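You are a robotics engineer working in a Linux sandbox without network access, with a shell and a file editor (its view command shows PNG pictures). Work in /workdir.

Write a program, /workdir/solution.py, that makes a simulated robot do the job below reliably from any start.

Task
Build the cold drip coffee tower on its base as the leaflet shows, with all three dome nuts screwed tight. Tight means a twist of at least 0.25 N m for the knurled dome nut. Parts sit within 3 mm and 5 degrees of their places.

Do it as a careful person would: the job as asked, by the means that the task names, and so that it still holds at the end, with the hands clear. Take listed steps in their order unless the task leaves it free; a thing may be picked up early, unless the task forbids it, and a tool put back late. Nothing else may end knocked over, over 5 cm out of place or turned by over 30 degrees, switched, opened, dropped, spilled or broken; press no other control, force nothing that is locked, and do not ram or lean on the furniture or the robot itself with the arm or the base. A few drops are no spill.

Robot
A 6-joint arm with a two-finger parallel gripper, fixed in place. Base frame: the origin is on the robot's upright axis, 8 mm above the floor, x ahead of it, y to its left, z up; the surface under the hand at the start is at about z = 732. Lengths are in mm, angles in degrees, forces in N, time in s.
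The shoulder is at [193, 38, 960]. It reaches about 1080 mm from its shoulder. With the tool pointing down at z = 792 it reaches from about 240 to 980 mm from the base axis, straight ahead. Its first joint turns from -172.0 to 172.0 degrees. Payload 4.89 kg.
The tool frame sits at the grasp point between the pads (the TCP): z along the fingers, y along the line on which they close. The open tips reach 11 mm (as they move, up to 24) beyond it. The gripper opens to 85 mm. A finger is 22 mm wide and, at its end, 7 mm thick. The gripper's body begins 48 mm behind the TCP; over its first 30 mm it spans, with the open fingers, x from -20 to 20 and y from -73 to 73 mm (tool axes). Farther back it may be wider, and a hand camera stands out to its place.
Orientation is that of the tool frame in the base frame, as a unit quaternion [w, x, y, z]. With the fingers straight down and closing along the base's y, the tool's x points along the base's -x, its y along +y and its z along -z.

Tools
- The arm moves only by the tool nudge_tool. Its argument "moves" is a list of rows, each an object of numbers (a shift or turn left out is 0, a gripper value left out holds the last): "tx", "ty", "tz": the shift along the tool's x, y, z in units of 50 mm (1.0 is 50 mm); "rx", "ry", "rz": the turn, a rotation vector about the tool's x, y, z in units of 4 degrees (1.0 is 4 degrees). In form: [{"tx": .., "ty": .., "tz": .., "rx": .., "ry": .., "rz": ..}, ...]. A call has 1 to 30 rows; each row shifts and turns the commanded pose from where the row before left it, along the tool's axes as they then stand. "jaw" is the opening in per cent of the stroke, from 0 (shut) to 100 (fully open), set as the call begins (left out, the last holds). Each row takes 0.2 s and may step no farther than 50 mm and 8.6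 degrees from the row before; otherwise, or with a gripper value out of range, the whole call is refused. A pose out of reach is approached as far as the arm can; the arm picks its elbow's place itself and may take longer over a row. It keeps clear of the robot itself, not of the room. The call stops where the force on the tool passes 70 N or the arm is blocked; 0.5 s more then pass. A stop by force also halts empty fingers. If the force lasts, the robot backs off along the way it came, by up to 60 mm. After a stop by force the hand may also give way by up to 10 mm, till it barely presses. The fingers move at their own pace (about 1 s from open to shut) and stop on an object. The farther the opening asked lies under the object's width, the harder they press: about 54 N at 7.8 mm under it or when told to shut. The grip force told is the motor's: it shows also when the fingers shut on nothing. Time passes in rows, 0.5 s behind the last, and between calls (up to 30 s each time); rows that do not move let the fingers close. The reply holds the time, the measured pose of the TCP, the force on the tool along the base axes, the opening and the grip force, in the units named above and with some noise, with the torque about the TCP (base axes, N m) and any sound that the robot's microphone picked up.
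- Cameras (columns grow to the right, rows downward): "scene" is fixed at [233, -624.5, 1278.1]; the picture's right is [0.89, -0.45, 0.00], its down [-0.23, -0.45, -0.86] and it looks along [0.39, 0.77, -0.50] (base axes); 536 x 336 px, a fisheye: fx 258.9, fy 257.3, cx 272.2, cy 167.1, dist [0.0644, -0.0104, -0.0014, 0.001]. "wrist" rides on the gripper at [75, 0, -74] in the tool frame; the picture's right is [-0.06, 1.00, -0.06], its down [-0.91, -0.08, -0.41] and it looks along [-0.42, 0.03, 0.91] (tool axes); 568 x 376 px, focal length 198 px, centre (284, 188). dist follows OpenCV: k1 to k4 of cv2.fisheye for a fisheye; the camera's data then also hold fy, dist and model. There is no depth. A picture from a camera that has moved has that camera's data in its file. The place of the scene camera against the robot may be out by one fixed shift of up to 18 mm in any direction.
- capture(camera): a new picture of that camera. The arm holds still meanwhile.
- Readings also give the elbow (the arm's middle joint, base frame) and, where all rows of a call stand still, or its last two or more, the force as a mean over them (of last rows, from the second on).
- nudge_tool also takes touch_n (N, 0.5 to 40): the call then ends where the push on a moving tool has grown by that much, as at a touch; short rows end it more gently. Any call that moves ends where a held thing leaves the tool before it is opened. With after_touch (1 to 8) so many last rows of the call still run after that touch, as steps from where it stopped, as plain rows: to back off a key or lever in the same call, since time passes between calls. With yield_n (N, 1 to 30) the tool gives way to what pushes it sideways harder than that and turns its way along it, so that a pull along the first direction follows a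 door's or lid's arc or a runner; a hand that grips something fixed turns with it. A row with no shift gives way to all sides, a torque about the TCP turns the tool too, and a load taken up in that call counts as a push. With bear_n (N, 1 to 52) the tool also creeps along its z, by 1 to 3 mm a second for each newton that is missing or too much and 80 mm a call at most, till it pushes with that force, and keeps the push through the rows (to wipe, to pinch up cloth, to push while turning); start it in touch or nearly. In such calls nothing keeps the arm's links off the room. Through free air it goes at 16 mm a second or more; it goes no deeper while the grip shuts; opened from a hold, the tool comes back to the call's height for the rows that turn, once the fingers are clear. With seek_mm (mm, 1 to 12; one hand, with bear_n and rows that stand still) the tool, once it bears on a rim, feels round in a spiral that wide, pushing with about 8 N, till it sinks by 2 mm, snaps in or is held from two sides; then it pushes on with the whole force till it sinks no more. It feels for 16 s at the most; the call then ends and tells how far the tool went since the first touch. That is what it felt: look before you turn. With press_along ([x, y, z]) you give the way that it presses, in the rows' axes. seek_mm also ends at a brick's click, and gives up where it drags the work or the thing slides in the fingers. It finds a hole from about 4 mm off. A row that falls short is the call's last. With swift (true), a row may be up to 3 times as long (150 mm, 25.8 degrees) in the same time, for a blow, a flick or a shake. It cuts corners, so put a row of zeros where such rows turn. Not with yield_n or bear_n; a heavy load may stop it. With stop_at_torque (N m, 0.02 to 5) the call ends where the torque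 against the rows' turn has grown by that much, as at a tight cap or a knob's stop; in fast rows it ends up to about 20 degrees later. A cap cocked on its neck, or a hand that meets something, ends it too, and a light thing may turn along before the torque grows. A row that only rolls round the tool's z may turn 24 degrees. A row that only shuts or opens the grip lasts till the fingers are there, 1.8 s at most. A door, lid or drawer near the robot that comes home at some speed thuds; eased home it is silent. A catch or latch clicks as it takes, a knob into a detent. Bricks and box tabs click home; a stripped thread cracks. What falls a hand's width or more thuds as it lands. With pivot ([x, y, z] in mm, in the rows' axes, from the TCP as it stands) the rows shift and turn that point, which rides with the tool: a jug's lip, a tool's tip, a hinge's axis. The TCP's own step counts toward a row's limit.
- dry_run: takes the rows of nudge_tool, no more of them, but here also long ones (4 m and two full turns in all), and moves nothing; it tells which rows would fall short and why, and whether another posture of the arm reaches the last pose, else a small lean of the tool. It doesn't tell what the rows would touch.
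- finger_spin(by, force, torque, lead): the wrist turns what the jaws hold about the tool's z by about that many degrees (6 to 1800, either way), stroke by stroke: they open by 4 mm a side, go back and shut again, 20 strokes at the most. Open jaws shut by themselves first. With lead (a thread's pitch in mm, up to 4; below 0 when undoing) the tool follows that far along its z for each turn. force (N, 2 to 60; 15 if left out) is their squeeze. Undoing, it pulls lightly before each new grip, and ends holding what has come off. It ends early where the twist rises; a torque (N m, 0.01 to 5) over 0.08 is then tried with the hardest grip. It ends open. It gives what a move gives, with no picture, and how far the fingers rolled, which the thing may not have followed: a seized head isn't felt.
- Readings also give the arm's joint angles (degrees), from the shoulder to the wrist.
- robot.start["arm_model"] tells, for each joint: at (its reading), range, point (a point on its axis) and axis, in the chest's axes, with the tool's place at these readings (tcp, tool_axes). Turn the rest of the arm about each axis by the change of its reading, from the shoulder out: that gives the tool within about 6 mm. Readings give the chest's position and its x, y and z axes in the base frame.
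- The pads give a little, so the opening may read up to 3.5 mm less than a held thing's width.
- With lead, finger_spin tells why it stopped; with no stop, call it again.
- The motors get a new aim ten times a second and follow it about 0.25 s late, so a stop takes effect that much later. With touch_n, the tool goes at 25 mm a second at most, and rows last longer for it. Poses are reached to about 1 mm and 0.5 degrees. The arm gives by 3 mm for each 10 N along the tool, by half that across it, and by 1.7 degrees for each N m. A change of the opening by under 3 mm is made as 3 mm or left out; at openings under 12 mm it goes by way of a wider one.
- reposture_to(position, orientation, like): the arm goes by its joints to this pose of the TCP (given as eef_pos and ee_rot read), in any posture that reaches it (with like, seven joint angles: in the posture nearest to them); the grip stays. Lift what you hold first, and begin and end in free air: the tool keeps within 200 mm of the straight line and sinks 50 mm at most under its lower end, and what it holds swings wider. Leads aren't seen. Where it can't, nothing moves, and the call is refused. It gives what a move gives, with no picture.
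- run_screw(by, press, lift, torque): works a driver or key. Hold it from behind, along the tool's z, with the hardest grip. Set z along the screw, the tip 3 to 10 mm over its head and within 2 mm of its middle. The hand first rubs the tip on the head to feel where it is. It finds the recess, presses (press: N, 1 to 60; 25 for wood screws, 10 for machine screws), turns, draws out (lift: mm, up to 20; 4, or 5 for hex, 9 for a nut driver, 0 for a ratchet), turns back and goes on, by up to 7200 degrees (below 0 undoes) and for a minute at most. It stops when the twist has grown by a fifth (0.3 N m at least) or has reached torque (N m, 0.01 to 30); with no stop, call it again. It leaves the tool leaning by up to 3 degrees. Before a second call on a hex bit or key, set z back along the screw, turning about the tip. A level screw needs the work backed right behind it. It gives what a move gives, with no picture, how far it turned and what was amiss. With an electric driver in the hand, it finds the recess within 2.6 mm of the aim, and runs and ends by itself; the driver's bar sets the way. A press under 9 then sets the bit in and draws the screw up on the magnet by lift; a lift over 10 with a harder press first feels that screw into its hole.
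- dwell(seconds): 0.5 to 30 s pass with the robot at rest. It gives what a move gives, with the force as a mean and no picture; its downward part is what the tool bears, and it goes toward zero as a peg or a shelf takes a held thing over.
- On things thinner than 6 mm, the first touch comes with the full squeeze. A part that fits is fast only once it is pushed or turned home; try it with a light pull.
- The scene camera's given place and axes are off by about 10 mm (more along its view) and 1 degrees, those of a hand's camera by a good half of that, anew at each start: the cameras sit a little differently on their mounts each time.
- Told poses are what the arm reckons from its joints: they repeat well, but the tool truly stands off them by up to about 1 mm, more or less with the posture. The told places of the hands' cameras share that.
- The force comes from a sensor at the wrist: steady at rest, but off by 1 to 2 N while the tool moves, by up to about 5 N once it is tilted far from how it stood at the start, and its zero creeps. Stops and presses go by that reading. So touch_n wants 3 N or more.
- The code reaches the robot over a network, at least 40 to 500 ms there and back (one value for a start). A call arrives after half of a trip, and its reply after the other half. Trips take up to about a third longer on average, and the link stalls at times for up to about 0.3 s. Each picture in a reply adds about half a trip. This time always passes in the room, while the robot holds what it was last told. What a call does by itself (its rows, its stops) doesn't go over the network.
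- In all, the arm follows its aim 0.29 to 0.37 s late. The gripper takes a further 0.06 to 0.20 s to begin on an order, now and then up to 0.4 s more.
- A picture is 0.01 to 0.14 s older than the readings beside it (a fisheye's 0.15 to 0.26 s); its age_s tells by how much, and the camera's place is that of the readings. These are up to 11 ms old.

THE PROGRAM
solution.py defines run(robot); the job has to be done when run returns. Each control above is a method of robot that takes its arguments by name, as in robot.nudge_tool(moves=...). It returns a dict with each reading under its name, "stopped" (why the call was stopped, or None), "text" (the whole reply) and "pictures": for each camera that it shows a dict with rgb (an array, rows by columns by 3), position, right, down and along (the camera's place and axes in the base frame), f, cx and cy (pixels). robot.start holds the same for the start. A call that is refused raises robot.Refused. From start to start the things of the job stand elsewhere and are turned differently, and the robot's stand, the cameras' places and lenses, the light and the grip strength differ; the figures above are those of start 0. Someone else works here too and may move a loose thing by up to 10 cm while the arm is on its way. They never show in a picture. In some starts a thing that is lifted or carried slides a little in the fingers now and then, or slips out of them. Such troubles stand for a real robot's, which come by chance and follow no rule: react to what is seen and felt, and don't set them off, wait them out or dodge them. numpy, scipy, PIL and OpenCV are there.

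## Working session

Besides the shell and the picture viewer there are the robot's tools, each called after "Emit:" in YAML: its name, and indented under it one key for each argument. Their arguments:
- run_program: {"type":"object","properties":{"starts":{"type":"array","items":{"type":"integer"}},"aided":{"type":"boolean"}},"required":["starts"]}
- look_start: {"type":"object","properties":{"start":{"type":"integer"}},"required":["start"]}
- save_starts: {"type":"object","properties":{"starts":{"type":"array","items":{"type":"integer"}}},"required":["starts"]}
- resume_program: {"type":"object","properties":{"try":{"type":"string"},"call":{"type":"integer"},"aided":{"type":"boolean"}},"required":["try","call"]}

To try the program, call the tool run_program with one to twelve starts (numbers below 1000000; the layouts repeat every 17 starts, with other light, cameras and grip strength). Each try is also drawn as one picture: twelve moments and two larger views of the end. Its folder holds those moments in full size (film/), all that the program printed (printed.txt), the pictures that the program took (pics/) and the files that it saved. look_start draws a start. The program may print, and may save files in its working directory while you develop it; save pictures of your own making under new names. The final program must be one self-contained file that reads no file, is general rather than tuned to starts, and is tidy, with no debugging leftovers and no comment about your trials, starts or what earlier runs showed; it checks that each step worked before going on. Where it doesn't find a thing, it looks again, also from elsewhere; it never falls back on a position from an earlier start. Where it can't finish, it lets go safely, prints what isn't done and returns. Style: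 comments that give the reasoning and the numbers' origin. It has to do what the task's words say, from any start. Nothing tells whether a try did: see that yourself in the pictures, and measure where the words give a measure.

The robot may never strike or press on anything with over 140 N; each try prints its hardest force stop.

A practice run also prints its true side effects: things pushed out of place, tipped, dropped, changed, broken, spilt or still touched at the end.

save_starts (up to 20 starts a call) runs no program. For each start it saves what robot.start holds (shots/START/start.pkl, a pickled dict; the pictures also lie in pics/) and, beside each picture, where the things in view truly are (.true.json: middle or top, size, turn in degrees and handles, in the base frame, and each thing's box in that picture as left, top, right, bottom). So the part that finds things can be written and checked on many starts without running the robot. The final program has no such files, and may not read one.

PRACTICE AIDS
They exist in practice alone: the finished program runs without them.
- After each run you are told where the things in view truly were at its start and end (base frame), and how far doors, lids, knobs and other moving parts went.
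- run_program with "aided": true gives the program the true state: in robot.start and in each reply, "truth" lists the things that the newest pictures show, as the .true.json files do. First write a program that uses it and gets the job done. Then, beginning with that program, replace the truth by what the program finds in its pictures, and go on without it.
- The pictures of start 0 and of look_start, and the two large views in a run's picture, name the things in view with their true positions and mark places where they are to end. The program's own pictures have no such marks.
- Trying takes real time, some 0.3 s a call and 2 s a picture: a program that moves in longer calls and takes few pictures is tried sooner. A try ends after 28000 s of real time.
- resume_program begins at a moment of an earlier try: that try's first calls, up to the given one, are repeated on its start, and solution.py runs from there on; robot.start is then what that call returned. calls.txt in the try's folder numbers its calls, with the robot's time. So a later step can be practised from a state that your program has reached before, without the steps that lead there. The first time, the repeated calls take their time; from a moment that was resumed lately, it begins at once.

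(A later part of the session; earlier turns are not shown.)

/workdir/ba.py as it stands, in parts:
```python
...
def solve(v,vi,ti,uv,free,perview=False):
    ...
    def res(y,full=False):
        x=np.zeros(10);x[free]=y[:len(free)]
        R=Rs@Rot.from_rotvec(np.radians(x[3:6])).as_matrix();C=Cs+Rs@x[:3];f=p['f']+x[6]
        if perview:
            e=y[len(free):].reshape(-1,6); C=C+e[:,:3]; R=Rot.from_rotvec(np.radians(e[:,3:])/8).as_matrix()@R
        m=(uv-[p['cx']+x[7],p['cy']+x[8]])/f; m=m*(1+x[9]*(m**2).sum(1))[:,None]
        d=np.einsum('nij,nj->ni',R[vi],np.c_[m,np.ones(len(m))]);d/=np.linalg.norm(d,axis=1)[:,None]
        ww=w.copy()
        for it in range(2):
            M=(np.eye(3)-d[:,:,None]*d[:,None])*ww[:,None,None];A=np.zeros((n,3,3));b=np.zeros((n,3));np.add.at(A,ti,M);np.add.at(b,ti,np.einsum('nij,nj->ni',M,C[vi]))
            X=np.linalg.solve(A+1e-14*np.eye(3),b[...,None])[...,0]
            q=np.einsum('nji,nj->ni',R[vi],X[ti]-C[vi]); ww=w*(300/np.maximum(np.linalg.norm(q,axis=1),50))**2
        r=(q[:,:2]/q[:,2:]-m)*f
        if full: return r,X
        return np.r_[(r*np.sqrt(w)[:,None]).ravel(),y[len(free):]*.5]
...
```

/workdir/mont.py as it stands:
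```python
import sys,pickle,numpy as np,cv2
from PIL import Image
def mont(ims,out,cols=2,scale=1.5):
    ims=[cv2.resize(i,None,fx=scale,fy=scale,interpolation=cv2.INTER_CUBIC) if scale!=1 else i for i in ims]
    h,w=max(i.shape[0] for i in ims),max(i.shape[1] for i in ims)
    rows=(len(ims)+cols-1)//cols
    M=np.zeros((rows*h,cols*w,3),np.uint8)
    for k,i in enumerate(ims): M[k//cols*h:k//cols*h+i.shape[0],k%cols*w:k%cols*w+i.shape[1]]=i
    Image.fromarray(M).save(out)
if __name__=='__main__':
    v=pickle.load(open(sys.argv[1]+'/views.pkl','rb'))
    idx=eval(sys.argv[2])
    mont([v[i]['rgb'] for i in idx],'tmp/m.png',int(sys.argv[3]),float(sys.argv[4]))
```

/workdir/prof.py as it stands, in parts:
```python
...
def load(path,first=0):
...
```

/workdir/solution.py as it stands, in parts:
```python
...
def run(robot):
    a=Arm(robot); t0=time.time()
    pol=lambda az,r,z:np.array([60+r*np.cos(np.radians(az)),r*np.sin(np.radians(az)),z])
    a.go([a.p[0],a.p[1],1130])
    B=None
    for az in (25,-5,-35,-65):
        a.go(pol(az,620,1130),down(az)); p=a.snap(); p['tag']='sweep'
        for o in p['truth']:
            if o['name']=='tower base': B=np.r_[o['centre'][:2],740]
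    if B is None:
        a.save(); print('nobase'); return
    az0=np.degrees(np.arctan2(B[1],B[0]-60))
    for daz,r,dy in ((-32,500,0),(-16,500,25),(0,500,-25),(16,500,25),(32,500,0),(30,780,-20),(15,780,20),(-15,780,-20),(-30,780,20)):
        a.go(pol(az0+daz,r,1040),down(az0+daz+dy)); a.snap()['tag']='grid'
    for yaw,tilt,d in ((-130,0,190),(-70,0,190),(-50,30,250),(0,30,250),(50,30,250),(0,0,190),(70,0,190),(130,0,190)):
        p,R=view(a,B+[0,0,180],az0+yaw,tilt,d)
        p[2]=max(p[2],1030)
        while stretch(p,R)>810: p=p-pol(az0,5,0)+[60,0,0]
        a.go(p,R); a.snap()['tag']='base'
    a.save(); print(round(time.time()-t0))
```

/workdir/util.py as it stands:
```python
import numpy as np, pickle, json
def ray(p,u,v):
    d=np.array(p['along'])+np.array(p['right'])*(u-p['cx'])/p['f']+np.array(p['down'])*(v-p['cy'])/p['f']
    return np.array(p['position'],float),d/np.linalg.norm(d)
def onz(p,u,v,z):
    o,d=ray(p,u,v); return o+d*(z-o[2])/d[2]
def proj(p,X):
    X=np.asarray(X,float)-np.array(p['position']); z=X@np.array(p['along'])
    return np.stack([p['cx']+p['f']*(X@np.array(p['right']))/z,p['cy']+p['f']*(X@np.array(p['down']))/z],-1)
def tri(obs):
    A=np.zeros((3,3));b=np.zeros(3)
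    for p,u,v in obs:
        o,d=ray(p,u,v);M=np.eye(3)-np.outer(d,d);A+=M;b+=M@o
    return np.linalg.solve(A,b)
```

```bash
cd /workdir && cat > t1.py <<'E'
from util import *
import cv2,glob
for d in sorted(glob.glob('runs/00[78]_start*'),key=lambda s:s[-3:]):
    v=pickle.load(open(d+'/views.pkl','rb'))[:4]
    X,Y=np.meshgrid(np.arange(200,1300,4.),np.arange(-900,600,4.));P=np.dstack([X,Y,X*0+752]);S=0
    for p in v:
        q=proj(p,P).astype(np.float32);im=cv2.remap(p['rgb'],q,None,1).astype(float);g=np.log(im.mean(2)+10)
        ok=(q[...,0]>0)&(q[...,0]<567)&(q[...,1]>0)&(q[...,1]<300)
        r=np.hypot(*np.mgrid[-26:27,-26:27])*4;k=((r>88)&(r<104))*1.;k/=k.sum();k2=(r<72)*1.;k2/=k2.sum()
        dark=((im.mean(2)<.65*np.median(im[ok]))&(im.mean(2)>25)&(im[...,2]>.8*im[...,0]))*1.
        S=S+cv2.filter2D(dark,-1,k2-k)*ok
    i=np.unravel_index(S.argmax(),S.shape);print(int(d[-3:])%17,X[i],Y[i],round(S[i],2),round(np.hypot(X[i]-60,Y[i])),(v[0]['R'].T@(v[0]['position']-v[0]['tcp'])).round(),(v[0]['R'].T@v[0]['along']).round(2),v[0]['f'])
E
python3 t1.py; cat > t2.py <<'E'
import pickle,numpy as np,cv2
from mont import mont
v=pickle.load(open('runs/006_start35/views.pkl','rb'))[:7]
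def pf(p,X):
    R=np.array([p['right'],p['down'],p['along']]);q=(X-p['position'])@R.T;r=np.hypot(q[...,0],q[...,1]);t=np.arctan2(r,q[...,2]);k=p['dist']
    t=t*(1+k[0]*t**2+k[1]*t**4+k[2]*t**6+k[3]*t**8);return np.dstack([p['cx']-.5+p['f']*t*q[...,0]/r,p['cy']-.5+p['fy']*t*q[...,1]/r]).astype(np.float32)
K=3;A,Zt=np.meshgrid(np.arange(-100,110,1/K),np.arange(-150,40,1/K));ims=[]
for i,ax in ((3,0),(2,1),(4,1),(5,1),(6,1),(0,0)):
    p=v[i];X=p['tcp']+A[...,None]*p['R'][:,ax]+Zt[...,None]*p['R'][:,2]
    im=cv2.remap((255*(p['rgb']/255)**.6).astype(np.uint8),pf(p,X),None,cv2.INTER_CUBIC)
    for a in range(-100,110,10):
        for z in range(-150,40,10): cv2.circle(im,((a+100)*K,(z+150)*K),1+(a%50==0 and z%50==0),(255,0,0) if a==0 or z==0 else (0,255,255),-1)
    ims.append(im)
mont(ims,'tmp/m.png',3,1)
E
python3 t2.py
```

```text
0 908.0 -148.0 1.81 861 [ 86.  -5. -79.] [-0.46  0.05  0.89] 214.9
1 824.0 -120.0 2.13 773 [ 84.  -5. -79.] [-0.37 -0.03  0.93] 235.6
2 904.0 -112.0 2.03 851 [ 85.   3. -77.] [-0.48  0.    0.88] 238.3
3 788.0 -344.0 2.11 805 [ 77.  -1. -74.] [-0.43  0.01  0.9 ] 218.0
4 948.0 24.0 1.94 888 [ 84.  -5. -80.] [-0.44  0.01  0.9 ] 194.7
5 840.0 -56.0 1.55 782 [ 83.   4. -80.] [-0.49  0.06  0.87] 239.5
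6 908.0 -56.0 1.54 850 [ 83.   0. -80.] [-0.41  0.07  0.91] 229.0
7 812.0 -72.0 2.01 755 [ 76.  -4. -76.] [-0.39  0.04  0.92] 239.4
8 620.0 -524.0 2.03 767 [ 80.  -0. -75.] [-0.4  -0.02  0.92] 220.0
9 804.0 -48.0 2.04 746 [ 81.   1. -75.] [-0.46 -0.02  0.89] 221.7
10 836.0 12.0 1.91 776 [ 79.  -5. -73.] [-0.49 -0.03  0.87] 202.2
11 964.0 -136.0 1.75 914 [ 82.  -6. -79.] [-0.47 -0.05  0.88] 208.0
12 908.0 -112.0 1.98 855 [ 85.  -6. -74.] [-0.39  0.02  0.92] 218.2
13 700.0 -300.0 1.26 707 [ 80.  -1. -80.] [-0.49 -0.01  0.87] 241.5
14 848.0 -148.0 1.92 802 [ 84.  -3. -80.] [-0.45  0.04  0.89] 199.4
15 940.0 -136.0 1.58 890 [ 79.  -5. -77.] [-0.4   0.03  0.91] 208.3
16 956.0 -188.0 1.92 916 [ 77.  -6. -76.] [-0.49 -0.02  0.87] 200.6
```

View /workdir/tmp/m.png

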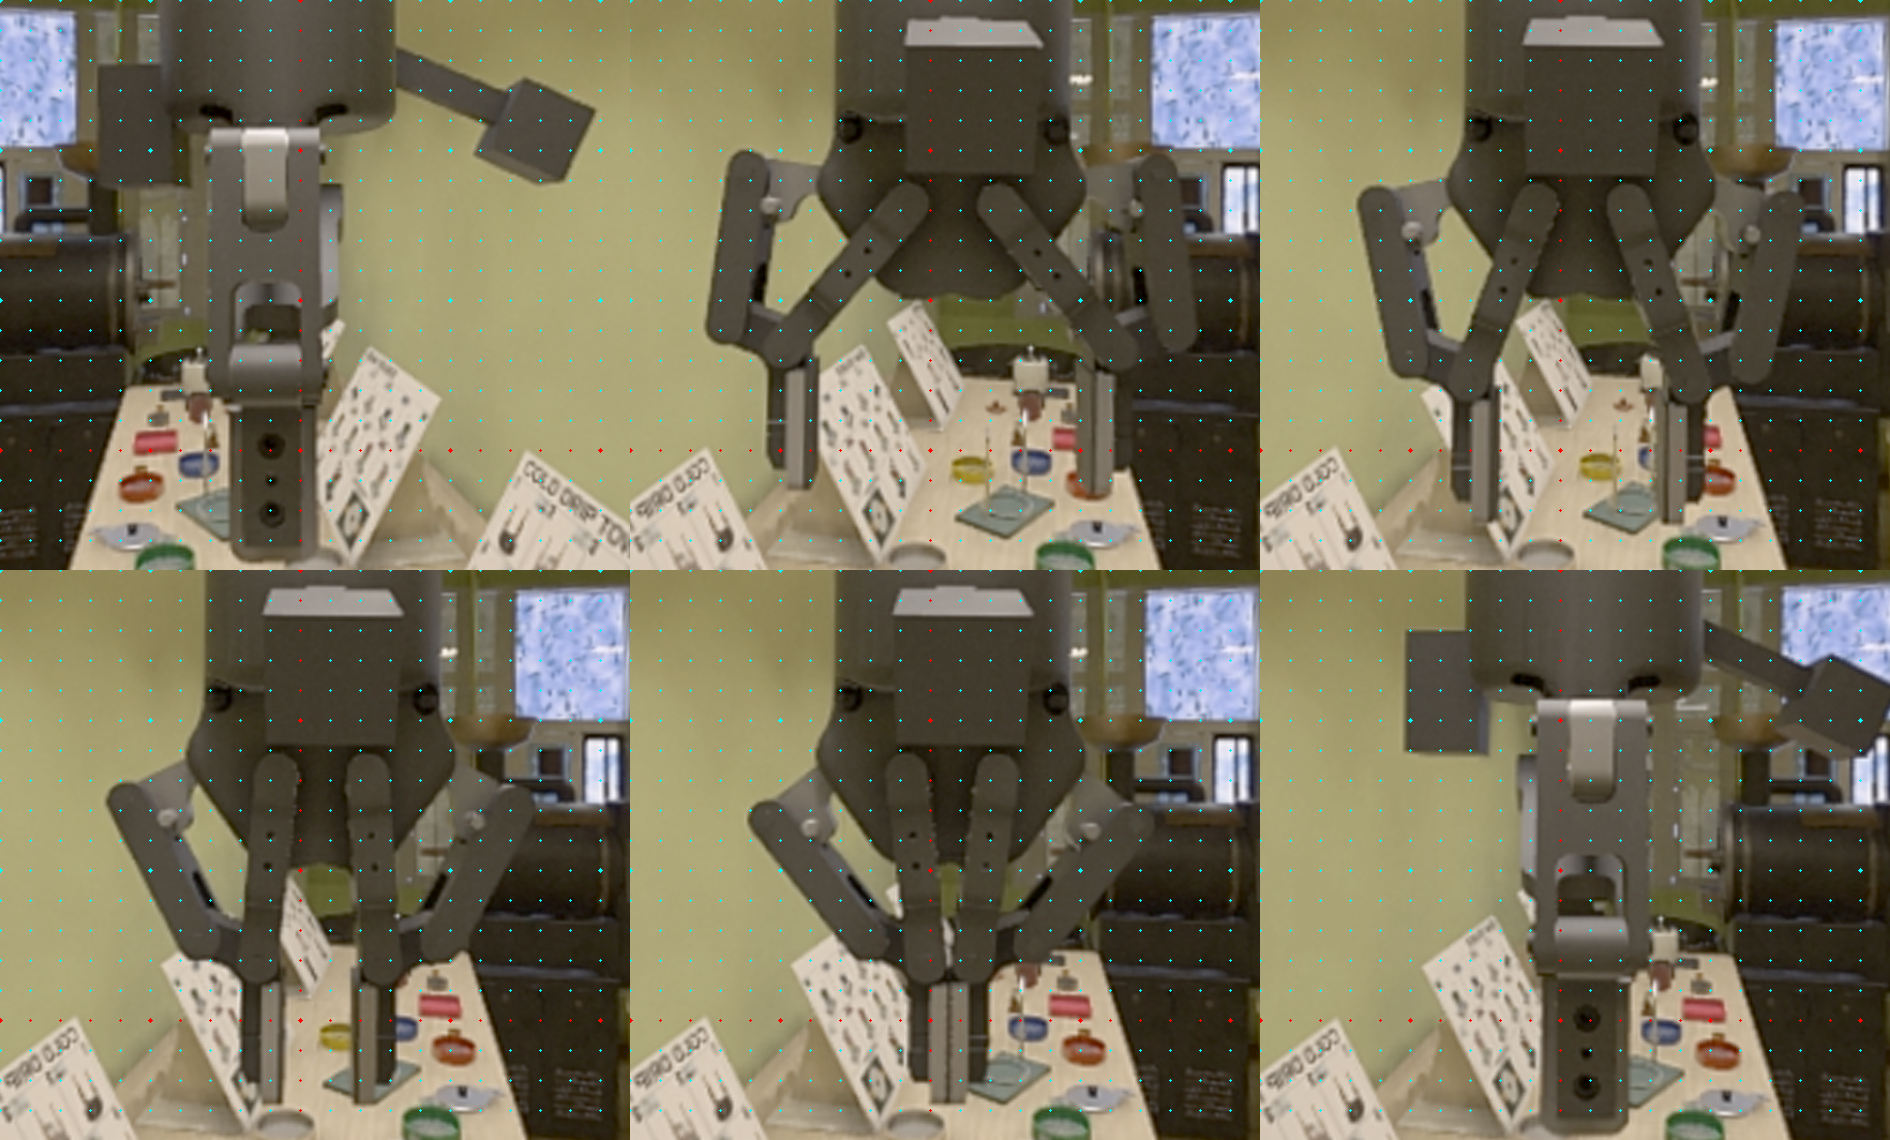

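```bash
mkdir -p /workdir/src && cd /workdir && cat > src/a_shapes.py <<'E'
"""Builds the cold drip coffee tower in the order of its leaflet.

Everything is found with the wrist camera, whose mount is first calibrated from
the pictures themselves. The kit's parts are turned shapes of known proportions,
so their rims and outlines are fitted to the edges in the pictures: on the bench,
in the fingers and on the tower. Lengths are in mm, angles in degrees.
"""
import itertools

import cv2
import numpy as np
from scipy.optimize import least_squares
from scipy.spatial.transform import Rotation

UP = np.array([0.0, 0.0, 1.0])


def unit(v):
    return v / (np.linalg.norm(v, axis=-1, keepdims=True) + 1e-12)


def turn(vector):
    """Rotation matrix of a rotation vector."""
    return Rotation.from_rotvec(vector, degrees=True).as_matrix()


def turn_vector(matrix):
    return Rotation.from_matrix(matrix).as_rotvec(degrees=True)


def level(bearing):
    """Level unit vector(s) at a bearing from the x axis."""
    a = np.radians(bearing)
    return np.stack([np.cos(a), np.sin(a), 0 * a], -1)


def bearing_of(v):
    return np.degrees(np.arctan2(v[1], v[0]))


def wrap(angle, period=360):
    return (angle + period / 2) % period - period / 2


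def apart(a, b):
    """Distance as seen from above."""
    return float(np.hypot(a[0] - b[0], a[1] - b[1]))


# --------------------------------------------------------------------------
# The kit. Sizes are triangulated from close pictures and hold for a base plate
# 160 mm across; the whole kit is scaled by what the plate measures.
# --------------------------------------------------------------------------

ROD_CIRCLE = 66.0
ROD_TOP = 203.5
SPOKES = level(np.array([0.0, 120.0, 240.0]))


class Shape:
    """A part about its own upright axis, with z = 0 at its foot.

    hub describes what lies round that axis, spoke what lies round each of the
    three rod places. Each has rims (r, z), walls (r, z0, z1) whose outline
    shows, opaque tubes (inner r, outer r, z0, z1) and glass (r, z0, z1).
    """

    def __init__(self, name, height, radius, hub, spoke=None, arm_edges=()):
        self.name, self.height, self.radius = name, height, radius
        self.round = spoke is None
        groups = [(np.zeros(3), hub)]
        if spoke:
            groups += [(ROD_CIRCLE * s, spoke) for s in SPOKES]

        def gather(key, width):
            rows = [(*at[:2], *row) for at, group in groups for row in group.get(key, ())]
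            return np.array(rows, float).reshape(-1, width + 2)

        self.rims, self.walls = gather("rims", 2), gather("walls", 3)
        self.tubes = gather("tubes", 4)
        self.bulk = np.vstack([self.tubes[:, [0, 1, 3, 4, 5]], gather("glass", 3)])
        points, tangents = [], []
        for x, y, r, z in self.rims:
            out = level(np.linspace(0, 360, int(np.clip(2.5 * r, 16, 72)), endpoint=False))
            points.append([x, y, z] + r * out)
            tangents.append(np.cross(UP, out))
        for along, (start, end, side, z) in itertools.product(SPOKES, arm_edges):
            run = np.linspace(start, end, 7)[:, None] * along
            points.append(run + side * np.cross(UP, along) + z * UP)
            tangents.append(np.tile(along, (7, 1)))
        self.points, self.tangents = np.vstack(points), np.vstack(tangents)

    def hides(self, points, eye):
        """Which points lie behind opaque material, for an eye in the part's frame."""
        way = unit(eye - points)
        start = (points + 0.7 * way)[:, None]
        x, y, inner, outer, z0, z1 = self.tubes.T
        rise = np.where(np.abs(way[:, 2:]) < 1e-6, 1e-6, way[:, 2:])
        ta, tb = (z0 + 0.2 - start[..., 2]) / rise, (z1 - 0.2 - start[..., 2]) / rise
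        t0, t1 = np.maximum(np.minimum(ta, tb), 0), np.maximum(ta, tb)
        t1 = np.minimum(t1, np.linalg.norm(eye - points, axis=1)[:, None])
        dx, dy = start[..., 0] - x, start[..., 1] - y
        wx, wy = way[:, :1], way[:, 1:2]
        nearest = np.clip(-(dx * wx + dy * wy) / (wx ** 2 + wy ** 2 + 1e-12), t0, t1)
        r0, r1, least = (np.hypot(dx + t * wx, dy + t * wy) for t in (t0, t1, nearest))
        return ((t1 > t0) & (least < outer - 0.2) & (np.maximum(r0, r1) > inner + 0.2)).any(1)

    def outline(self, eye):
        """Points and tangents of the edges that such an eye sees."""
        points, tangents = [self.points], [self.tangents]
        for x, y, r, z0, z1 in self.walls:
            distance = apart(eye, (x, y))
            if distance > 1.3 * r:
                heights = np.arange(z0 + 1.5, z1, 3.0)[:, None] * UP
                for side in np.degrees(np.arccos(r / distance)) * np.array([-1, 1]):
                    out = level(bearing_of(eye - [x, y, 0]) + side)
                    points.append([x, y, 0] + r * out + heights)
                    tangents.append(np.tile(UP, (len(heights), 1)))
        points, tangents = np.vstack(points), np.vstack(tangents)
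        seen = ~self.hides(points, eye)
        return points[seen], tangents[seen]


BASE = Shape(
    "base", ROD_TOP, 80,
    dict(rims=[(80, 0), (80, 10.5), (29, 20), (33, 20)],
         tubes=[(0, 80, 0, 12), (29, 33, 12, 20)]),
    dict(rims=[(8.9, 105), (2.7, ROD_TOP)], walls=[(9, 12, 105), (4, 105, 202)],
         tubes=[(0, 9, 12, 105), (0, 4, 105, ROD_TOP)]))
FLASK = Shape(
    "flask", 66, 28,
    dict(rims=[(28, 3), (25, 3), (28, 40), (25, 40), (18.5, 54), (15.5, 54), (18.5, 66),
               (15.5, 66)],
         walls=[(28, 0, 40), (18.5, 54, 66)], glass=[(28, 0, 46), (18.5, 46, 66)]))
SHELF = Shape(
    "shelf", 12, 78,
    dict(rims=[(22.6, 11.2), (22.6, 1), (36, 12), (36, 0)], tubes=[(22.6, 36, 0, 12)]),
    dict(rims=[(4.9, 11), (12, 12), (12, 0)], walls=[(12, 0, 12)], tubes=[(5.7, 12, 0, 12)]),
    arm_edges=[(38, 55, -8, 12), (38, 55, 8, 12)])
CYLINDER = Shape(
    "coffee cylinder", 56, 27,
    dict(rims=[(22, 3), (27, 33), (27, 38), (21.9, 38), (22, 56), (19, 56)],
         walls=[(22, 0, 33), (22, 38, 56)], tubes=[(22, 27, 33, 38)], glass=[(22, 0, 56)]))
FILTER = Shape(
    "ceramic filter", 74, 18,
    dict(rims=[(18, 0), (18, 6), (2, 74)], walls=[(18, 0, 6), (3.5, 6, 71)],
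         tubes=[(0, 18, 0, 6), (0, 3.5, 6, 74)]))
SPREADER = Shape(
    "drip spreader", 18, 23.5,
    dict(rims=[(23.4, 6), (23.4, 18), (20.4, 18), (20.4, 9), (4.2, 9)], walls=[(23.4, 6, 18)],
         tubes=[(15, 18.4, 0, 6), (4.2, 23.4, 6, 9), (20.4, 23.4, 9, 18)]))
PILLAR = Shape(
    "pillar", 60, 11,
    dict(rims=[(11, 0), (11, 60), (4.8, 59), (4.8, 1)], walls=[(11, 0, 60)],
         tubes=[(5.7, 11, 0, 60), (0, 10, 2, 58)]))
NUT = Shape(
    "dome nut", 22.5, 12.3,
    dict(rims=[(12.3, 0), (12.1, 15), (10, 15)], walls=[(12.2, 0, 15)],
         tubes=[(0, 12.3, 0, 15), (0, 8, 15, 19), (0, 4, 19, 22.5)]))
VESSEL = Shape(
    "water vessel", 75, 29,
    dict(rims=[(22, 0), (29, 12), (29, 17), (26, 17), (29, 75), (26, 75)],
         walls=[(22, 0, 12), (29, 12, 75)],
         tubes=[(0, 22, 0, 12), (0, 29, 12, 17)], glass=[(29, 17, 75)]))
LID = Shape(
    "lid", 28, 30,
    dict(rims=[(30, 6), (30, 9), (28.2, 11.3), (7.7, 11.3), (9, 26), (7, 28)],
         walls=[(8.4, 15, 22)], tubes=[(0, 25.4, 0, 6), (0, 30, 6, 9), (0, 28, 9, 11.3),
                                       (0, 7.7, 11.3, 28)]))

LEAFLET_ORDER = [FLASK, SHELF, CYLINDER, FILTER, SPREADER, PILLAR, PILLAR, PILLAR, SHELF,
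                 NUT, NUT, NUT, VESSEL, LID]


class Body:
    """A shape at a place (its foot), with its axes and scale."""

    def __init__(self, shape, place, axes, scale):
        self.shape, self.scale = shape, scale
        self.place, self.axes = np.array(place, float), np.array(axes, float)

    def outward(self, points):
        return self.place + self.scale * np.asarray(points, float) @ self.axes.T

    def inward(self, points):
        return (points - self.place) @ self.axes / self.scale

    @property
    def middle(self):
        return self.outward(UP * self.shape.height / 2)

    @property
    def lean(self):
        return np.degrees(np.arccos(np.clip(self.axes[2, 2], -1, 1)))

    def moved(self, shift=(0, 0, 0), by=(0, 0, 0), grow=0.0, about=None):
        about, rotation = self.place if about is None else about, turn(by)
        return Body(self.shape, about + rotation @ (self.place - about) + shift,
                    rotation @ self.axes, self.scale + grow)

    def posts(self):
        """Upright cylinders (x, y, radius, top) that cover the body."""
        rows = []
        for x, y, r, z0, z1 in self.shape.bulk:
            slant = np.sin(np.radians(self.lean))
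            for z in np.linspace(z0, z1, 2 + int((z1 - z0) * slant / 8)):
                at = self.outward([x, y, z])
                rows.append((at[0], at[1], r * self.scale, at[2] + r * self.scale * slant))
        return np.array(rows)
E
cat > src/b_vision.py <<'E'


# --------------------------------------------------------------------------
# The hand's outline. The fingers are four-bar links, 57 mm long from a pivot
# 12.7 mm off the middle and 80 mm behind the TCP, which gives the data sheet's
# tips: 11 mm beyond the TCP when open, 24 mm when shut.
# --------------------------------------------------------------------------

def tip_reach(opening):
    return 11 + 0.96 * (np.sqrt(57.15 ** 2 - (opening / 2 - 5.1) ** 2) - 43.2)


def hand_bars(opening):
    """The hand as bars in the tool frame: (end, end, half thickness, half width in x)."""
    tip, half = tip_reach(opening), opening / 2
    joint = (half + 7.6, tip - 47.5)
    elbow = (joint[0] + 17.5, joint[1] - 7)
    crank = (np.interp(opening, [0, 21, 51, 85], [58, 61, 64, 64]), -67 - 0.27 * opening)
    sides = [((half + 3.5, tip), (half + 3.5, tip - 38), 3.5, 11),
             ((half + 9, tip - 6), (half + 9, tip - 44), 4.5, 8),
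             ((joint[0], joint[1] + 6), (12.7, -85), 6, 19.5),
             (joint, (elbow[0] + 4, elbow[1]), 6, 13.5),
             (elbow, (crank[0], crank[1] - 6), 6, 13.5),
             ((12, -50), (12, -110), 14, 20), ((32, -70), (32, -110), 12, 20)]
    return [(np.array([0, side * a[0], a[1]]), np.array([0, side * b[0], b[1]]), thick, wide)
            for side in (-1, 1) for a, b, thick, wide in sides]


def bar_points(a, b, thick, wide, spacing):
    """Points on a bar's faces."""
    across = unit(np.cross(b - a, [1.0, 0, 0]))
    spans = (np.linalg.norm(b - a), 2 * thick, 2 * wide)
    grid = np.stack(np.meshgrid(*[np.linspace(-1, 1, 2 + int(s / spacing)) for s in spans]), -1)
    grid = grid[np.abs(grid).max(-1) == 1]
    return (a + b) / 2 + grid @ np.array([(b - a) / 2, thick * across, [wide, 0, 0]])


def hand_points(opening):
    """The whole hand, with the camera on +x, the box on -x and the wrist behind."""
    blocks = [((88, 0, -88), (88, 0, -125), 18, 22), ((52, 0, -108), (52, 0, -135), 10, 15),
              ((-46, 0, -88), (-46, 0, -128), 18, 11)]
    bars = hand_bars(opening) + [(np.array(a, float), np.array(b, float), t, w)
                                 for a, b, t, w in blocks]
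    wrist = [39 * level(np.arange(0, 360, 10.0)) - z * UP for z in range(108, 200, 15)]
    return np.vstack([bar_points(*bar, 6) for bar in bars] + wrist)


# --------------------------------------------------------------------------
# Pictures
# --------------------------------------------------------------------------

class Mount:
    """How the wrist camera truly sits: a shift and a turn in its told axes."""

    def __init__(self):
        self.error = np.zeros(6)
        self.known = False


class View:
    """One wrist picture with the tool's pose and opening at that moment."""

    def __init__(self, picture, mount, tcp, tool, opening):
        self.rgb, self.f, self.mount = picture["rgb"], picture["f"], mount
        self.tcp, self.tool, self.opening = tcp, tool, opening
        # cx, cy count from the picture's corner; pixel indices from its first pixel's middle.
        self.centre = np.array([picture["cx"], picture["cy"]]) - 0.5
        axes = np.array([picture[k] for k in ("right", "down", "along")], float).T
        self.told_axes = Rotation.from_matrix(axes).as_matrix()
        self.told_eye = np.array(picture["position"], float)
        # Colour slopes relative to the local brightness, in units of the picture's own
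        # grain, so that neither the light nor the camera's noise sets a threshold.
        smooth = cv2.GaussianBlur(self.rgb.astype(np.float32), (0, 0), 0.6)
        light = np.sqrt(cv2.GaussianBlur(smooth.mean(2), (0, 0), 4) + 15)[..., None]
        self.dx, self.dy = cv2.Scharr(smooth, -1, 1, 0) / light, cv2.Scharr(smooth, -1, 0, 1) / light
        grain = np.percentile(np.sqrt((self.dx ** 2 + self.dy ** 2).sum(2)), 50)
        self.dx /= grain
        self.dy /= grain
        self.apply_mount()

    def apply_mount(self):
        self.eye = self.told_eye + self.told_axes @ self.mount.error[:3]
        self.axes = self.told_axes @ turn(self.mount.error[3:])
        covered = np.zeros(self.rgb.shape[:2], np.uint8)
        for bar in hand_bars(self.opening):
            corners = self.pixels(self.tcp + bar_points(*bar, 1e3) @ self.tool.T)
            cv2.fillConvexPoly(covered, cv2.convexHull(corners.round().astype(np.int32)), 1)
        margin = 7 if self.mount.known else 31
        self.free = cv2.dilate(covered, np.ones((margin, margin), np.uint8)) == 0
        self.free[:3] = self.free[-3:] = self.free[:, :3] = self.free[:, -3:] = False

    def pixels(self, points):
        local = (points - self.eye) @ self.axes
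        return self.centre + self.f * local[..., :2] / np.maximum(local[..., 2:], 5.0)

    def shows(self, pixels):
        """Whether pixels lie in the picture and off the fingers."""
        at = np.clip(pixels.round(), 0, np.array(self.free.shape[::-1]) - 1).astype(int)
        return self.free[at[..., 1], at[..., 0]]

    def slopes(self, pixels, normals):
        """Strength of the colour slope across and along lines, for rows of pixels."""
        at = pixels.astype(np.float32)
        dx, dy = (cv2.remap(d, at, None, cv2.INTER_LINEAR) for d in (self.dx, self.dy))
        nx, ny = normals[..., :1].astype(np.float32), normals[..., 1:].astype(np.float32)
        across, along = dx * nx + dy * ny, dx * ny - dy * nx
        return (np.sqrt(np.einsum("...i,...i", across, across)),
                np.sqrt(np.einsum("...i,...i", along, along)))

    def edges_of(self, body, others=()):
        """The body's visible edge points, and their normals in the picture."""
        points, tangents = body.shape.outline(body.inward(self.eye))
        points, tangents = body.outward(points), tangents @ body.axes.T
        pixels = self.pixels(points)
        seen = self.shows(pixels)
        for other in others:
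            seen &= ~other.shape.hides(other.inward(points), other.inward(self.eye))
        run = unit(self.pixels(points + 0.1 * tangents) - pixels)
        return points[seen], (run[:, ::-1] * [1, -1])[seen], seen.mean()


def edge_worth(across, along):
    """0 to 1: how surely there is an edge in the expected direction. It saturates early,
    so that the faint rims of glass count nearly as much as those of dark wood."""
    clean = np.maximum(across - 1.5 * along, 0) ** 2
    return clean / (clean + 3.0)


def match(body, views, shifts=np.zeros((1, 3)), others=()):
    """Share of the body's edges that the views show, for each shift of the body."""
    total, count = np.zeros(len(shifts)), 0.0
    for view in views:
        points, normals, share = view.edges_of(body, others)
        if share < 0.3:
            continue
        step = 1 + len(points) * len(shifts) // 60000
        points, normals = points[::step], normals[::step]
        weight = share / np.sum((view.eye - body.middle) ** 2)
        worth = edge_worth(*view.slopes(view.pixels(points + shifts[:, None]), normals))
        total += weight * worth.mean(1)
        count += weight
    return total / count if count else total


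def slide(body, views, span, step, others=(), ways=np.eye(3)[:2]):
    """The body at its best match on a grid of shifts in a plane, and that match."""
    ticks = np.arange(-span, span + step / 2, step)
    shifts = np.stack(np.meshgrid(ticks, ticks), -1).reshape(-1, 2) @ ways
    scores = match(body, views, shifts, others)
    return body.moved(shifts[scores.argmax()]), scores.max()


def fit(body, views, doubt, others=(), frame=np.eye(3), about=None, widths=(2, 1.5, 1, 1)):
    """Draws the body's edges onto the nearest edges of the views.

    doubt holds how far off the body may be: three shifts and three turns (about
    a point, in the axes of frame) and the scale; a zero pins that freedom.
    widths are the search widths in pixels, round by round.
    """
    doubt = np.array(doubt, float)
    free = np.flatnonzero(doubt)
    change = np.zeros(7)

    def changed(x):
        return body.moved(frame @ x[:3], frame @ x[3:6], x[6], about)

    for width in widths:
        now = changed(change)
        nudged = [changed(change + 1e-3 * np.eye(7)[k]) for k in free]
        offsets = np.arange(-2 * width - 0.5, 2 * width + 0.6, 0.5)
        rates, gaps, worths = [], [], []
        for view in views:
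            points, normals, _ = view.edges_of(now, others)
            if len(points) < 10:
                continue
            pixels, rows = view.pixels(points), np.arange(len(points))
            across, along = view.slopes(pixels[:, None] + offsets[:, None] * normals[:, None],
                                        normals[:, None])
            across = cv2.GaussianBlur(across, (3, 1), 0)
            before, here, after = across[:, :-2], across[:, 1:-1], across[:, 2:]
            worth = edge_worth(here, along[:, 1:-1]) * ((here >= before) & (here > after))
            best = (worth * np.exp(-0.5 * (offsets[1:-1] / width) ** 2)).argmax(1)
            a, b, c = before[rows, best], here[rows, best], after[rows, best]
            gaps.append(offsets[1:-1][best] + 0.25 * (c - a) / np.maximum(2 * b - a - c, 1e-6))
            worths.append(worth[rows, best])
            local = now.inward(points)
            rates.append(np.stack([((view.pixels(n.outward(local)) - pixels) * normals).sum(1)
                                   for n in nudged], 1) / 1e-3)
        if not gaps:
            break
        rate, gap, worth = np.vstack(rates), np.concatenate(gaps), np.concatenate(worths)
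        step = np.zeros(len(free))
        for _ in range(6):
            weight = worth / (1 + ((gap - rate @ step) / (0.4 * width)) ** 2)
            step = np.linalg.solve(rate.T @ (rate * weight[:, None]) + np.diag(doubt[free] ** -2),
                                   rate.T @ (weight * gap) - change[free] / doubt[free] ** 2)
        change[free] += step
    return changed(change)


def feature_tracks(views):
    """Spots that show in three views or more: (view, track, direction in the camera)."""
    sift = cv2.SIFT_create(contrastThreshold=0.015, enable_precise_upscale=True)
    spots = []
    for view in views:
        keys, looks = sift.detectAndCompute(cv2.cvtColor(view.rgb, cv2.COLOR_RGB2GRAY),
                                            view.free.astype(np.uint8))
        small = [i for i, key in enumerate(keys) if key.size < 8]  # large blobs have no sharp place
        flat = (np.array([keys[i].pt for i in small]).reshape(-1, 2) - view.centre) / view.f
        spots.append((np.c_[flat, np.ones(len(flat))], looks[small] if small else None))
    parent = {}

    def root(spot):
        while parent.setdefault(spot, spot) != spot:
            spot = parent[spot]
        return spot

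    for i, j in itertools.combinations(range(len(views)), 2):
        if min(len(spots[i][0]), len(spots[j][0])) < 8:
            continue
        pairs = [a for a, b in cv2.BFMatcher().knnMatch(spots[i][1], spots[j][1], 2)
                 if a.distance < 0.7 * b.distance]
        for pair in pairs if len(pairs) >= 8 else ():
            a, b = spots[i][0][pair.queryIdx], spots[j][0][pair.trainIdx]
            normal = unit(np.cross(views[i].axes @ a, views[j].axes @ b))
            # Rays to one spot miss each other by no more than twice the mount's error.
            if abs(normal @ (views[j].eye - views[i].eye)) < (2 if views[i].mount.known else 22):
                parent[root((i, *a))] = root((j, *b))
    tracks = {}
    for spot in list(parent):
        tracks.setdefault(root(spot), []).append(spot)
    sound = [t for t in tracks.values() if 3 <= len(t) == len({spot[0] for spot in t})]
    rows = np.array([(k, *spot) for k, track in enumerate(sound) for spot in track]).reshape(-1, 5)
    return rows[:, 1].astype(int), rows[:, 0].astype(int), rows[:, 2:]


def calibrate(views):
    """Finds the mount's error by bundle adjustment; returns how many sightings agree."""
    mount = views[0].mount
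    seen_in, track, direction = feature_tracks(views)
    if len(track) < 60:
        return 0
    told_axes = np.array([v.told_axes for v in views])[seen_in]
    told_eyes = np.array([v.told_eye for v in views])[seen_in]

    def misses(error):
        axes, eyes = told_axes @ turn(error[3:]), told_eyes + told_axes @ error[:3]
        rays = unit(np.einsum("nij,nj->ni", axes, direction))
        weight = np.ones(len(rays))
        for _ in range(2):
            off_ray = (np.eye(3) - rays[:, :, None] * rays[:, None]) * weight[:, None, None]
            a, b = np.zeros((track.max() + 1, 3, 3)), np.zeros((track.max() + 1, 3, 1))
            np.add.at(a, track, off_ray)
            np.add.at(b, track, off_ray @ eyes[..., None])
            spots = np.linalg.solve(a + 1e-12 * np.eye(3), b)[track, :, 0]
            local = np.einsum("nji,nj->ni", axes, spots - eyes)
            weight = (300 / np.maximum(np.linalg.norm(local, axis=1), 50)) ** 2
        return views[0].f * (local[:, :2] / np.maximum(local[:, 2:], 20) - direction[:, :2])

    good = np.ones(len(track), bool)
    for limit in (3, 1.5, 1) if mount.known else (9, 3, 1.5):
        mount.error = least_squares(lambda e: misses(e)[good].ravel(), mount.error,
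                                    loss="cauchy", f_scale=limit / 3, max_nfev=12).x
        worst = np.zeros(track.max() + 1)
        np.maximum.at(worst, track, np.linalg.norm(misses(mount.error), axis=1))
        good = worst[track] < limit
        if good.sum() < 30:
            return 0
    mount.known = True
    for view in views:
        view.apply_mount()
    return int(good.sum())


class Chart:
    """A level grid over the bench, on which the edges of all views are laid together."""

    def __init__(self, views, centre, span, step):
        self.views, self.step = views, step
        self.corner = np.array(centre[:2]) - span
        self.size = int(2 * span / step) + 1
        self.fields = {}

    def laid(self, view, image, z, how=cv2.INTER_LINEAR):
        lens = np.array([[view.f, 0, view.centre[0]], [0, view.f, view.centre[1]], [0, 0, 1]])
        grid = np.c_[self.step * np.eye(3)[:, :2], np.r_[self.corner, z] - view.eye]
        return cv2.warpPerspective(image, lens @ view.axes.T @ grid, (self.size, self.size),
                                   flags=how | cv2.WARP_INVERSE_MAP)

    def field(self, z):
        """Edges at one height, as the cosine and sine of twice their direction. Edges that
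        truly lie at this height add up over the views; all others blur out."""
        if z not in self.fields:
            total = np.zeros((3, self.size, self.size), np.float32)
            ticks = np.arange(self.size, dtype=np.float32) * self.step
            for view in self.views:
                x, y, h = (np.r_[self.corner, z] - view.eye).astype(np.float32)
                nearness = h * h / ((ticks + x) ** 2 + (ticks[:, None] + y) ** 2 + h * h) ** 2
                total += self.laid(view, view.level_edges(), z).transpose(2, 0, 1) * nearness
            self.fields[z] = total[:2] / (total[2] + 0.1 * total[2].max())
        return self.fields[z]

    def rings(self, rims):
        """For each grid point, how well level circles (x, y, r, z) about it show."""
        score, length = 0, 0
        for z in np.unique(rims[:, 3]):
            here = rims[rims[:, 3] == z]
            half = int((np.hypot(here[:, 0], here[:, 1]) + here[:, 2]).max() / self.step) + 3
            gy, gx = np.mgrid[-half:half + 1, -half:half + 1] * self.step
            kernel = 0
            for x, y, r, _ in here:
                out = gx - x + 1j * (gy - y)
                band = np.exp(-((np.abs(out) - r) / self.step) ** 2)
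                kernel, length = kernel + band * np.exp(2j * np.angle(out)), length + band.sum()
            for part, plane in zip((kernel.real, kernel.imag), self.field(z)):
                score = score + cv2.filter2D(plane, -1, part.astype(np.float32),
                                             borderType=cv2.BORDER_CONSTANT)
        return score / length

    def peaks(self, score, count, spacing):
        window = np.ones((2 * int(spacing / self.step) + 1,) * 2, np.uint8)
        at = np.argwhere((score == cv2.dilate(score, window)) & (score > 0))
        at = at[np.argsort(-score[tuple(at.T)])[:count]]
        return self.corner + self.step * at[:, ::-1]
E
python3 - <<'E'
s=open('/workdir/src/b_vision.py').read()
s=s.replace('''    def edges_of(self''','''    def level_edges(self):
        """Per pixel: the edge there, taken as level, by the cosine and sine of twice its
        bearing (times its worth), and whether the pixel shows the room at all."""
        if self.level is None:
            xx, yy, xy = ((a * b).sum(2) for a, b in
                          ((self.dx, self.dx), (self.dy, self.dy), (self.dx, self.dy)))
            angle, power = 0.5 * np.arctan2(2 * xy, xx - yy), np.hypot(2 * xy, xx - yy)
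            v, u = np.indices(angle.shape)
            nx, ny = np.cos(angle), np.sin(angle)
            nz = -(nx * (u - self.centre[0]) + ny * (v - self.centre[1])) / self.f
            normal = np.dstack([nx, ny, nz]) @ self.axes.T
            twice = 2 * np.arctan2(normal[..., 1], normal[..., 0])
            worth = power / (power + 5) * self.free
            self.level = np.dstack([worth * np.cos(twice), worth * np.sin(twice),
                                    self.free]).astype(np.float32)
        return self.level

    def edges_of(self''').replace('''        covered = np.zeros(self.rgb''','''        self.level = None
        covered = np.zeros(self.rgb''')
open('/workdir/src/b_vision.py','w').write(s)
E
cat > off.py <<'E'
import pickle,glob,time,sys,os
import numpy as np
np.set_printoptions(suppress=True,linewidth=200,precision=2)
for f in sorted(glob.glob('/workdir/src/[a-y]_*.py')): exec(compile(open(f).read(),f,'exec'))
from mont import mont
NAMES={'drip flask':FLASK,'tower shelf':SHELF,'coffee cylinder':CYLINDER,'ceramic filter':FILTER,'drip spreader':SPREADER,'tower pillar':PILLAR,'knurled dome nut':NUT,'water vessel':VESSEL,'tower lid':LID,'tower base':BASE}
def loadviews(d,error=None):
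    v=pickle.load(open(d+'/views.pkl','rb'));m=Mount()
    if error is not None: m.error=error;m.known=True
    return [View(p,m,p['tcp'],p['R'],p['opening']) for p in v if 'fy' not in p],v
def draw(view,bodies,K=3,crop=None,others=()):
    im=cv2.resize(view.rgb,None,fx=K,fy=K,interpolation=cv2.INTER_CUBIC)
    for b in bodies:
        for u in view.pixels(view.edges_of(b,others)[0]): cv2.circle(im,tuple(((u+.5)*K).astype(int)),0 if K<3 else 1,(0,255,0),-1)
    c,_=cv2.findContours(cv2.resize(view.free.astype(np.uint8),None,fx=K,fy=K,interpolation=0),cv2.RETR_LIST,cv2.CHAIN_APPROX_NONE);cv2.drawContours(im,c,-1,(255,0,0))
    if crop:
        u=np.clip((view.pixels(bodies[0].middle)*K).astype(int),crop*K,np.array(im.shape[1::-1])-crop*K);im=im[u[1]-crop*K:u[1]+crop*K,u[0]-crop*K:u[0]+crop*K]
    return im
E
cat > t3.py <<'E'
from off import *
def rough(views):
    tot=0
    for v in views:
        c=Chart([v],(500,0),900,4.)
        s=np.max([c.rings(np.array([[0,0,80*k,750]]))+.5*c.rings(np.array([[0,0,31*k,758]])) for k in (.9,.95,1,1.05,1.1)],0)
        tot=tot+cv2.GaussianBlur(cv2.dilate(np.maximum(s,0)**2,np.ones((5,5))),(0,0),1.5)
    pk=c.peaks(tot,3,60);return pk,[tot[tuple(((p-c.corner)/4).round().astype(int)[::-1])] for p in pk]
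def base(views,xy):
    c=Chart(views,xy,115,1.5);best=[]
    for z in range(712,770,4):
        for k in np.arange(.86,1.15,.02):
            s=c.rings(np.array([[0,0,80*k,z+8],[0,0,29*k,z+20],[0,0,33*k,z+20]]));best.append((s.max(),z,k,*c.peaks(s,1,10)[0]))
    _,z,k,x,y=max(best)
    bs=[Body(BASE,(x,y,z),turn(UP*a),k) for a in np.arange(0,120,2.)]
    b=max(bs,key=lambda b:match(b,views)[0]);b0=b
    b=fit(b,views,(5,5,5,0,0,5,.05),widths=(4,3,2,2,1.5,1,1));return b,b0
out={}
for d in sorted(glob.glob('runs/00[78]_start*'),key=lambda s:s[-3:]):
    t=time.time();V,v=loadviews(d);pk,sc=rough(V[:4]);print(d[-3:],pk[0],np.array(sc),round(time.time()-t,1))
    if len(V)<10: continue
    n=calibrate(V);e1=V[0].mount.error.copy();n2=calibrate(V);print('   ',n,e1,n2,V[0].mount.error,round(time.time()-t,1))
    b,b0=base(V[-8:],pk[0]);T=[o for p in v for o in p['truth'] if o['name']=='tower base'][0]
    print('   ',b0.place,round(b0.scale,2),'->',b.place,round(b.scale,4),round(wrap(bearing_of(b.axes[:,0])-90-T['yaw'],120),2),match(b,V[-8:]),T['centre'][:2],T['foot_top_z'],(b.place[2]+b.scale*ROD_TOP).round(1),round(time.time()-t,1))
    out[d]=(V[0].mount.error,b.place,b.axes,b.scale)
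pickle.dump(out,open('tmp/cal.pkl','wb'))
E
python3 t3.py
```

```text
102 [ 916. -148.] [1.62 0.31 0.21] 0.7
103 [ 828. -120.] [1.66 0.25 0.23] 0.9
    652 [ 3.41  1.41  9.56 -0.16 -0.1  -0.04] 873 [ 3.46  1.39  9.76 -0.15 -0.09 -0.02] 10.2
    [ 830.  -116.5  744. ] 0.96 -> [ 829.41 -116.94  742.02] 0.9639 -0.13 [0.81] [829.0, -117.0] [742.0, 938.0] 938.2 12.1
104 [ 908. -112.] [1.48 0.21 0.21] 0.9
    848 [-1.87 -2.63  9.02  0.24 -0.53  0.09] 1252 [-1.85 -2.51  8.93  0.25 -0.53  0.08] 7.3
    [ 896.5 -119.   744. ] 1.04 -> [ 896.75 -119.34  742.11] 1.0315 0.35 [0.8] [896.0, -119.0] [742.0, 951.0] 952.0 9.3
105 [ 792. -344.] [1.6  0.23 0.21] 0.7
106 [952.  28.] [1.37 0.28 0.26] 0.7
107 [840. -60.] [1.41 0.21 0.18] 0.9
    448 [-5.32 -0.74  6.11  0.23  0.08 -0.32] 701 [-5.37 -0.4   5.98  0.25  0.09 -0.32] 8.2
    [830. -64. 752.] 1.02 -> [830.26 -63.6  749.68] 1.0228 -0.29 [0.8] [830.0, -62.0] [749.0, 958.0] 957.8 10.2
108 [912. -64.] [1.42 0.28 0.22] 0.9
    928 [-1.76 -1.84  1.23 -0.18 -0.02 -0.5 ] 1237 [-1.7  -1.88  1.31 -0.19 -0.03 -0.49] 9.2
    [906.5 -63.5 748. ] 1.0 -> [907.2  -63.47 743.99] 1.0062 -0.25 [0.79] [907.0, -63.0] [744.0, 949.0] 948.8 11.2
109 [816. -68.] [1.85 0.27 0.23] 0.9
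    868 [-2.5  -0.4   1.87 -0.13  0.28  0.7 ] 1136 [-2.64 -0.39  1.89 -0.12  0.3   0.7 ] 6.5
    [813.5 -69.  744. ] 0.94 -> [813.98 -68.78 745.31] 0.9273 0.21 [0.83] [814.0, -69.0] [745.0, 934.0] 934.0 8.6
110 [ 620. -528.] [1.6  0.29 0.25] 0.9
    1080 [-5.35 -0.6  -3.86 -0.19 -0.56 -0.35] 1441 [-5.34 -0.63 -3.91 -0.2  -0.57 -0.35] 14.8
    [ 614.5 -536.5  744. ] 1.04 -> [ 614.83 -537.35  740.34] 1.0396 -0.17 [0.8] [615.0, -538.0] [740.0, 952.0] 951.9 16.8
111 [808. -44.] [1.72 0.26 0.24] 0.9
    978 [ 4.53 -5.1  -0.67 -0.56  0.55 -0.49] 1334 [ 4.59 -5.01 -0.79 -0.56  0.55 -0.48] 7.5
    [805.5 -36.  748. ] 1.06 -> [804.63 -35.48 744.37] 1.073 -0.28 [0.79] [804.0, -34.0] [744.0, 962.0] 962.7 9.4
112 [836.  16.] [1.99 0.32 0.28] 0.9
    1591 [1.15 6.64 5.51 0.22 0.2  0.2 ] 1772 [1.12 6.76 5.46 0.23 0.2  0.2 ] 5.8
    [844.   16.5 740. ] 0.96 -> [844.28  16.77 740.18] 0.9526 0.48 [0.75] [845.0, 17.0] [740.0, 934.0] 934.0 7.7
113 [ 968. -136.] [1.64 0.35 0.31] 0.7
114 [ 912. -112.] [1.5  0.24 0.23] 0.9
    970 [ 4.37  4.13 -1.45  0.11 -0.14  0.02] 1164 [ 4.35  4.35 -1.48  0.14 -0.12  0.02] 9.4
    [ 918.5 -110.   740. ] 0.92 -> [ 918.92 -110.88  737.45] 0.9252 -0.36 [0.78] [919.0, -112.0] [738.0, 927.0] 925.7 11.6
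115 [ 716. -288.] [1.34 0.2  0.17] 1.0
    1044 [ 0.15 -3.36 -5.82  0.05  0.48  0.47] 1500 [ 0.17 -3.41 -5.72  0.05  0.48  0.46] 9.3
    [ 713.5 -281.5  744. ] 1.0 -> [ 713.6  -281.14  742.3 ] 0.9974 0.2 [0.77] [714.0, -281.0] [742.0, 945.0] 945.3 11.5
116 [ 856. -148.] [1.85 0.28 0.24] 1.0
    834 [-0.49 -0.17  6.11  0.63  0.03  0.27] 1177 [-0.31  0.12  5.46  0.63  0.02  0.25] 7.7
    [ 850.5 -147.5  736. ] 0.98 -> [ 850.31 -147.93  736.35] 0.9764 -0.28 [0.76] [850.0, -146.0] [735.0, 935.0] 935.1 9.9
117 [ 948. -136.] [1.66 0.41 0.27] 0.8
118 [ 964. -188.] [0.97 0.3  0.3 ] 0.8
```

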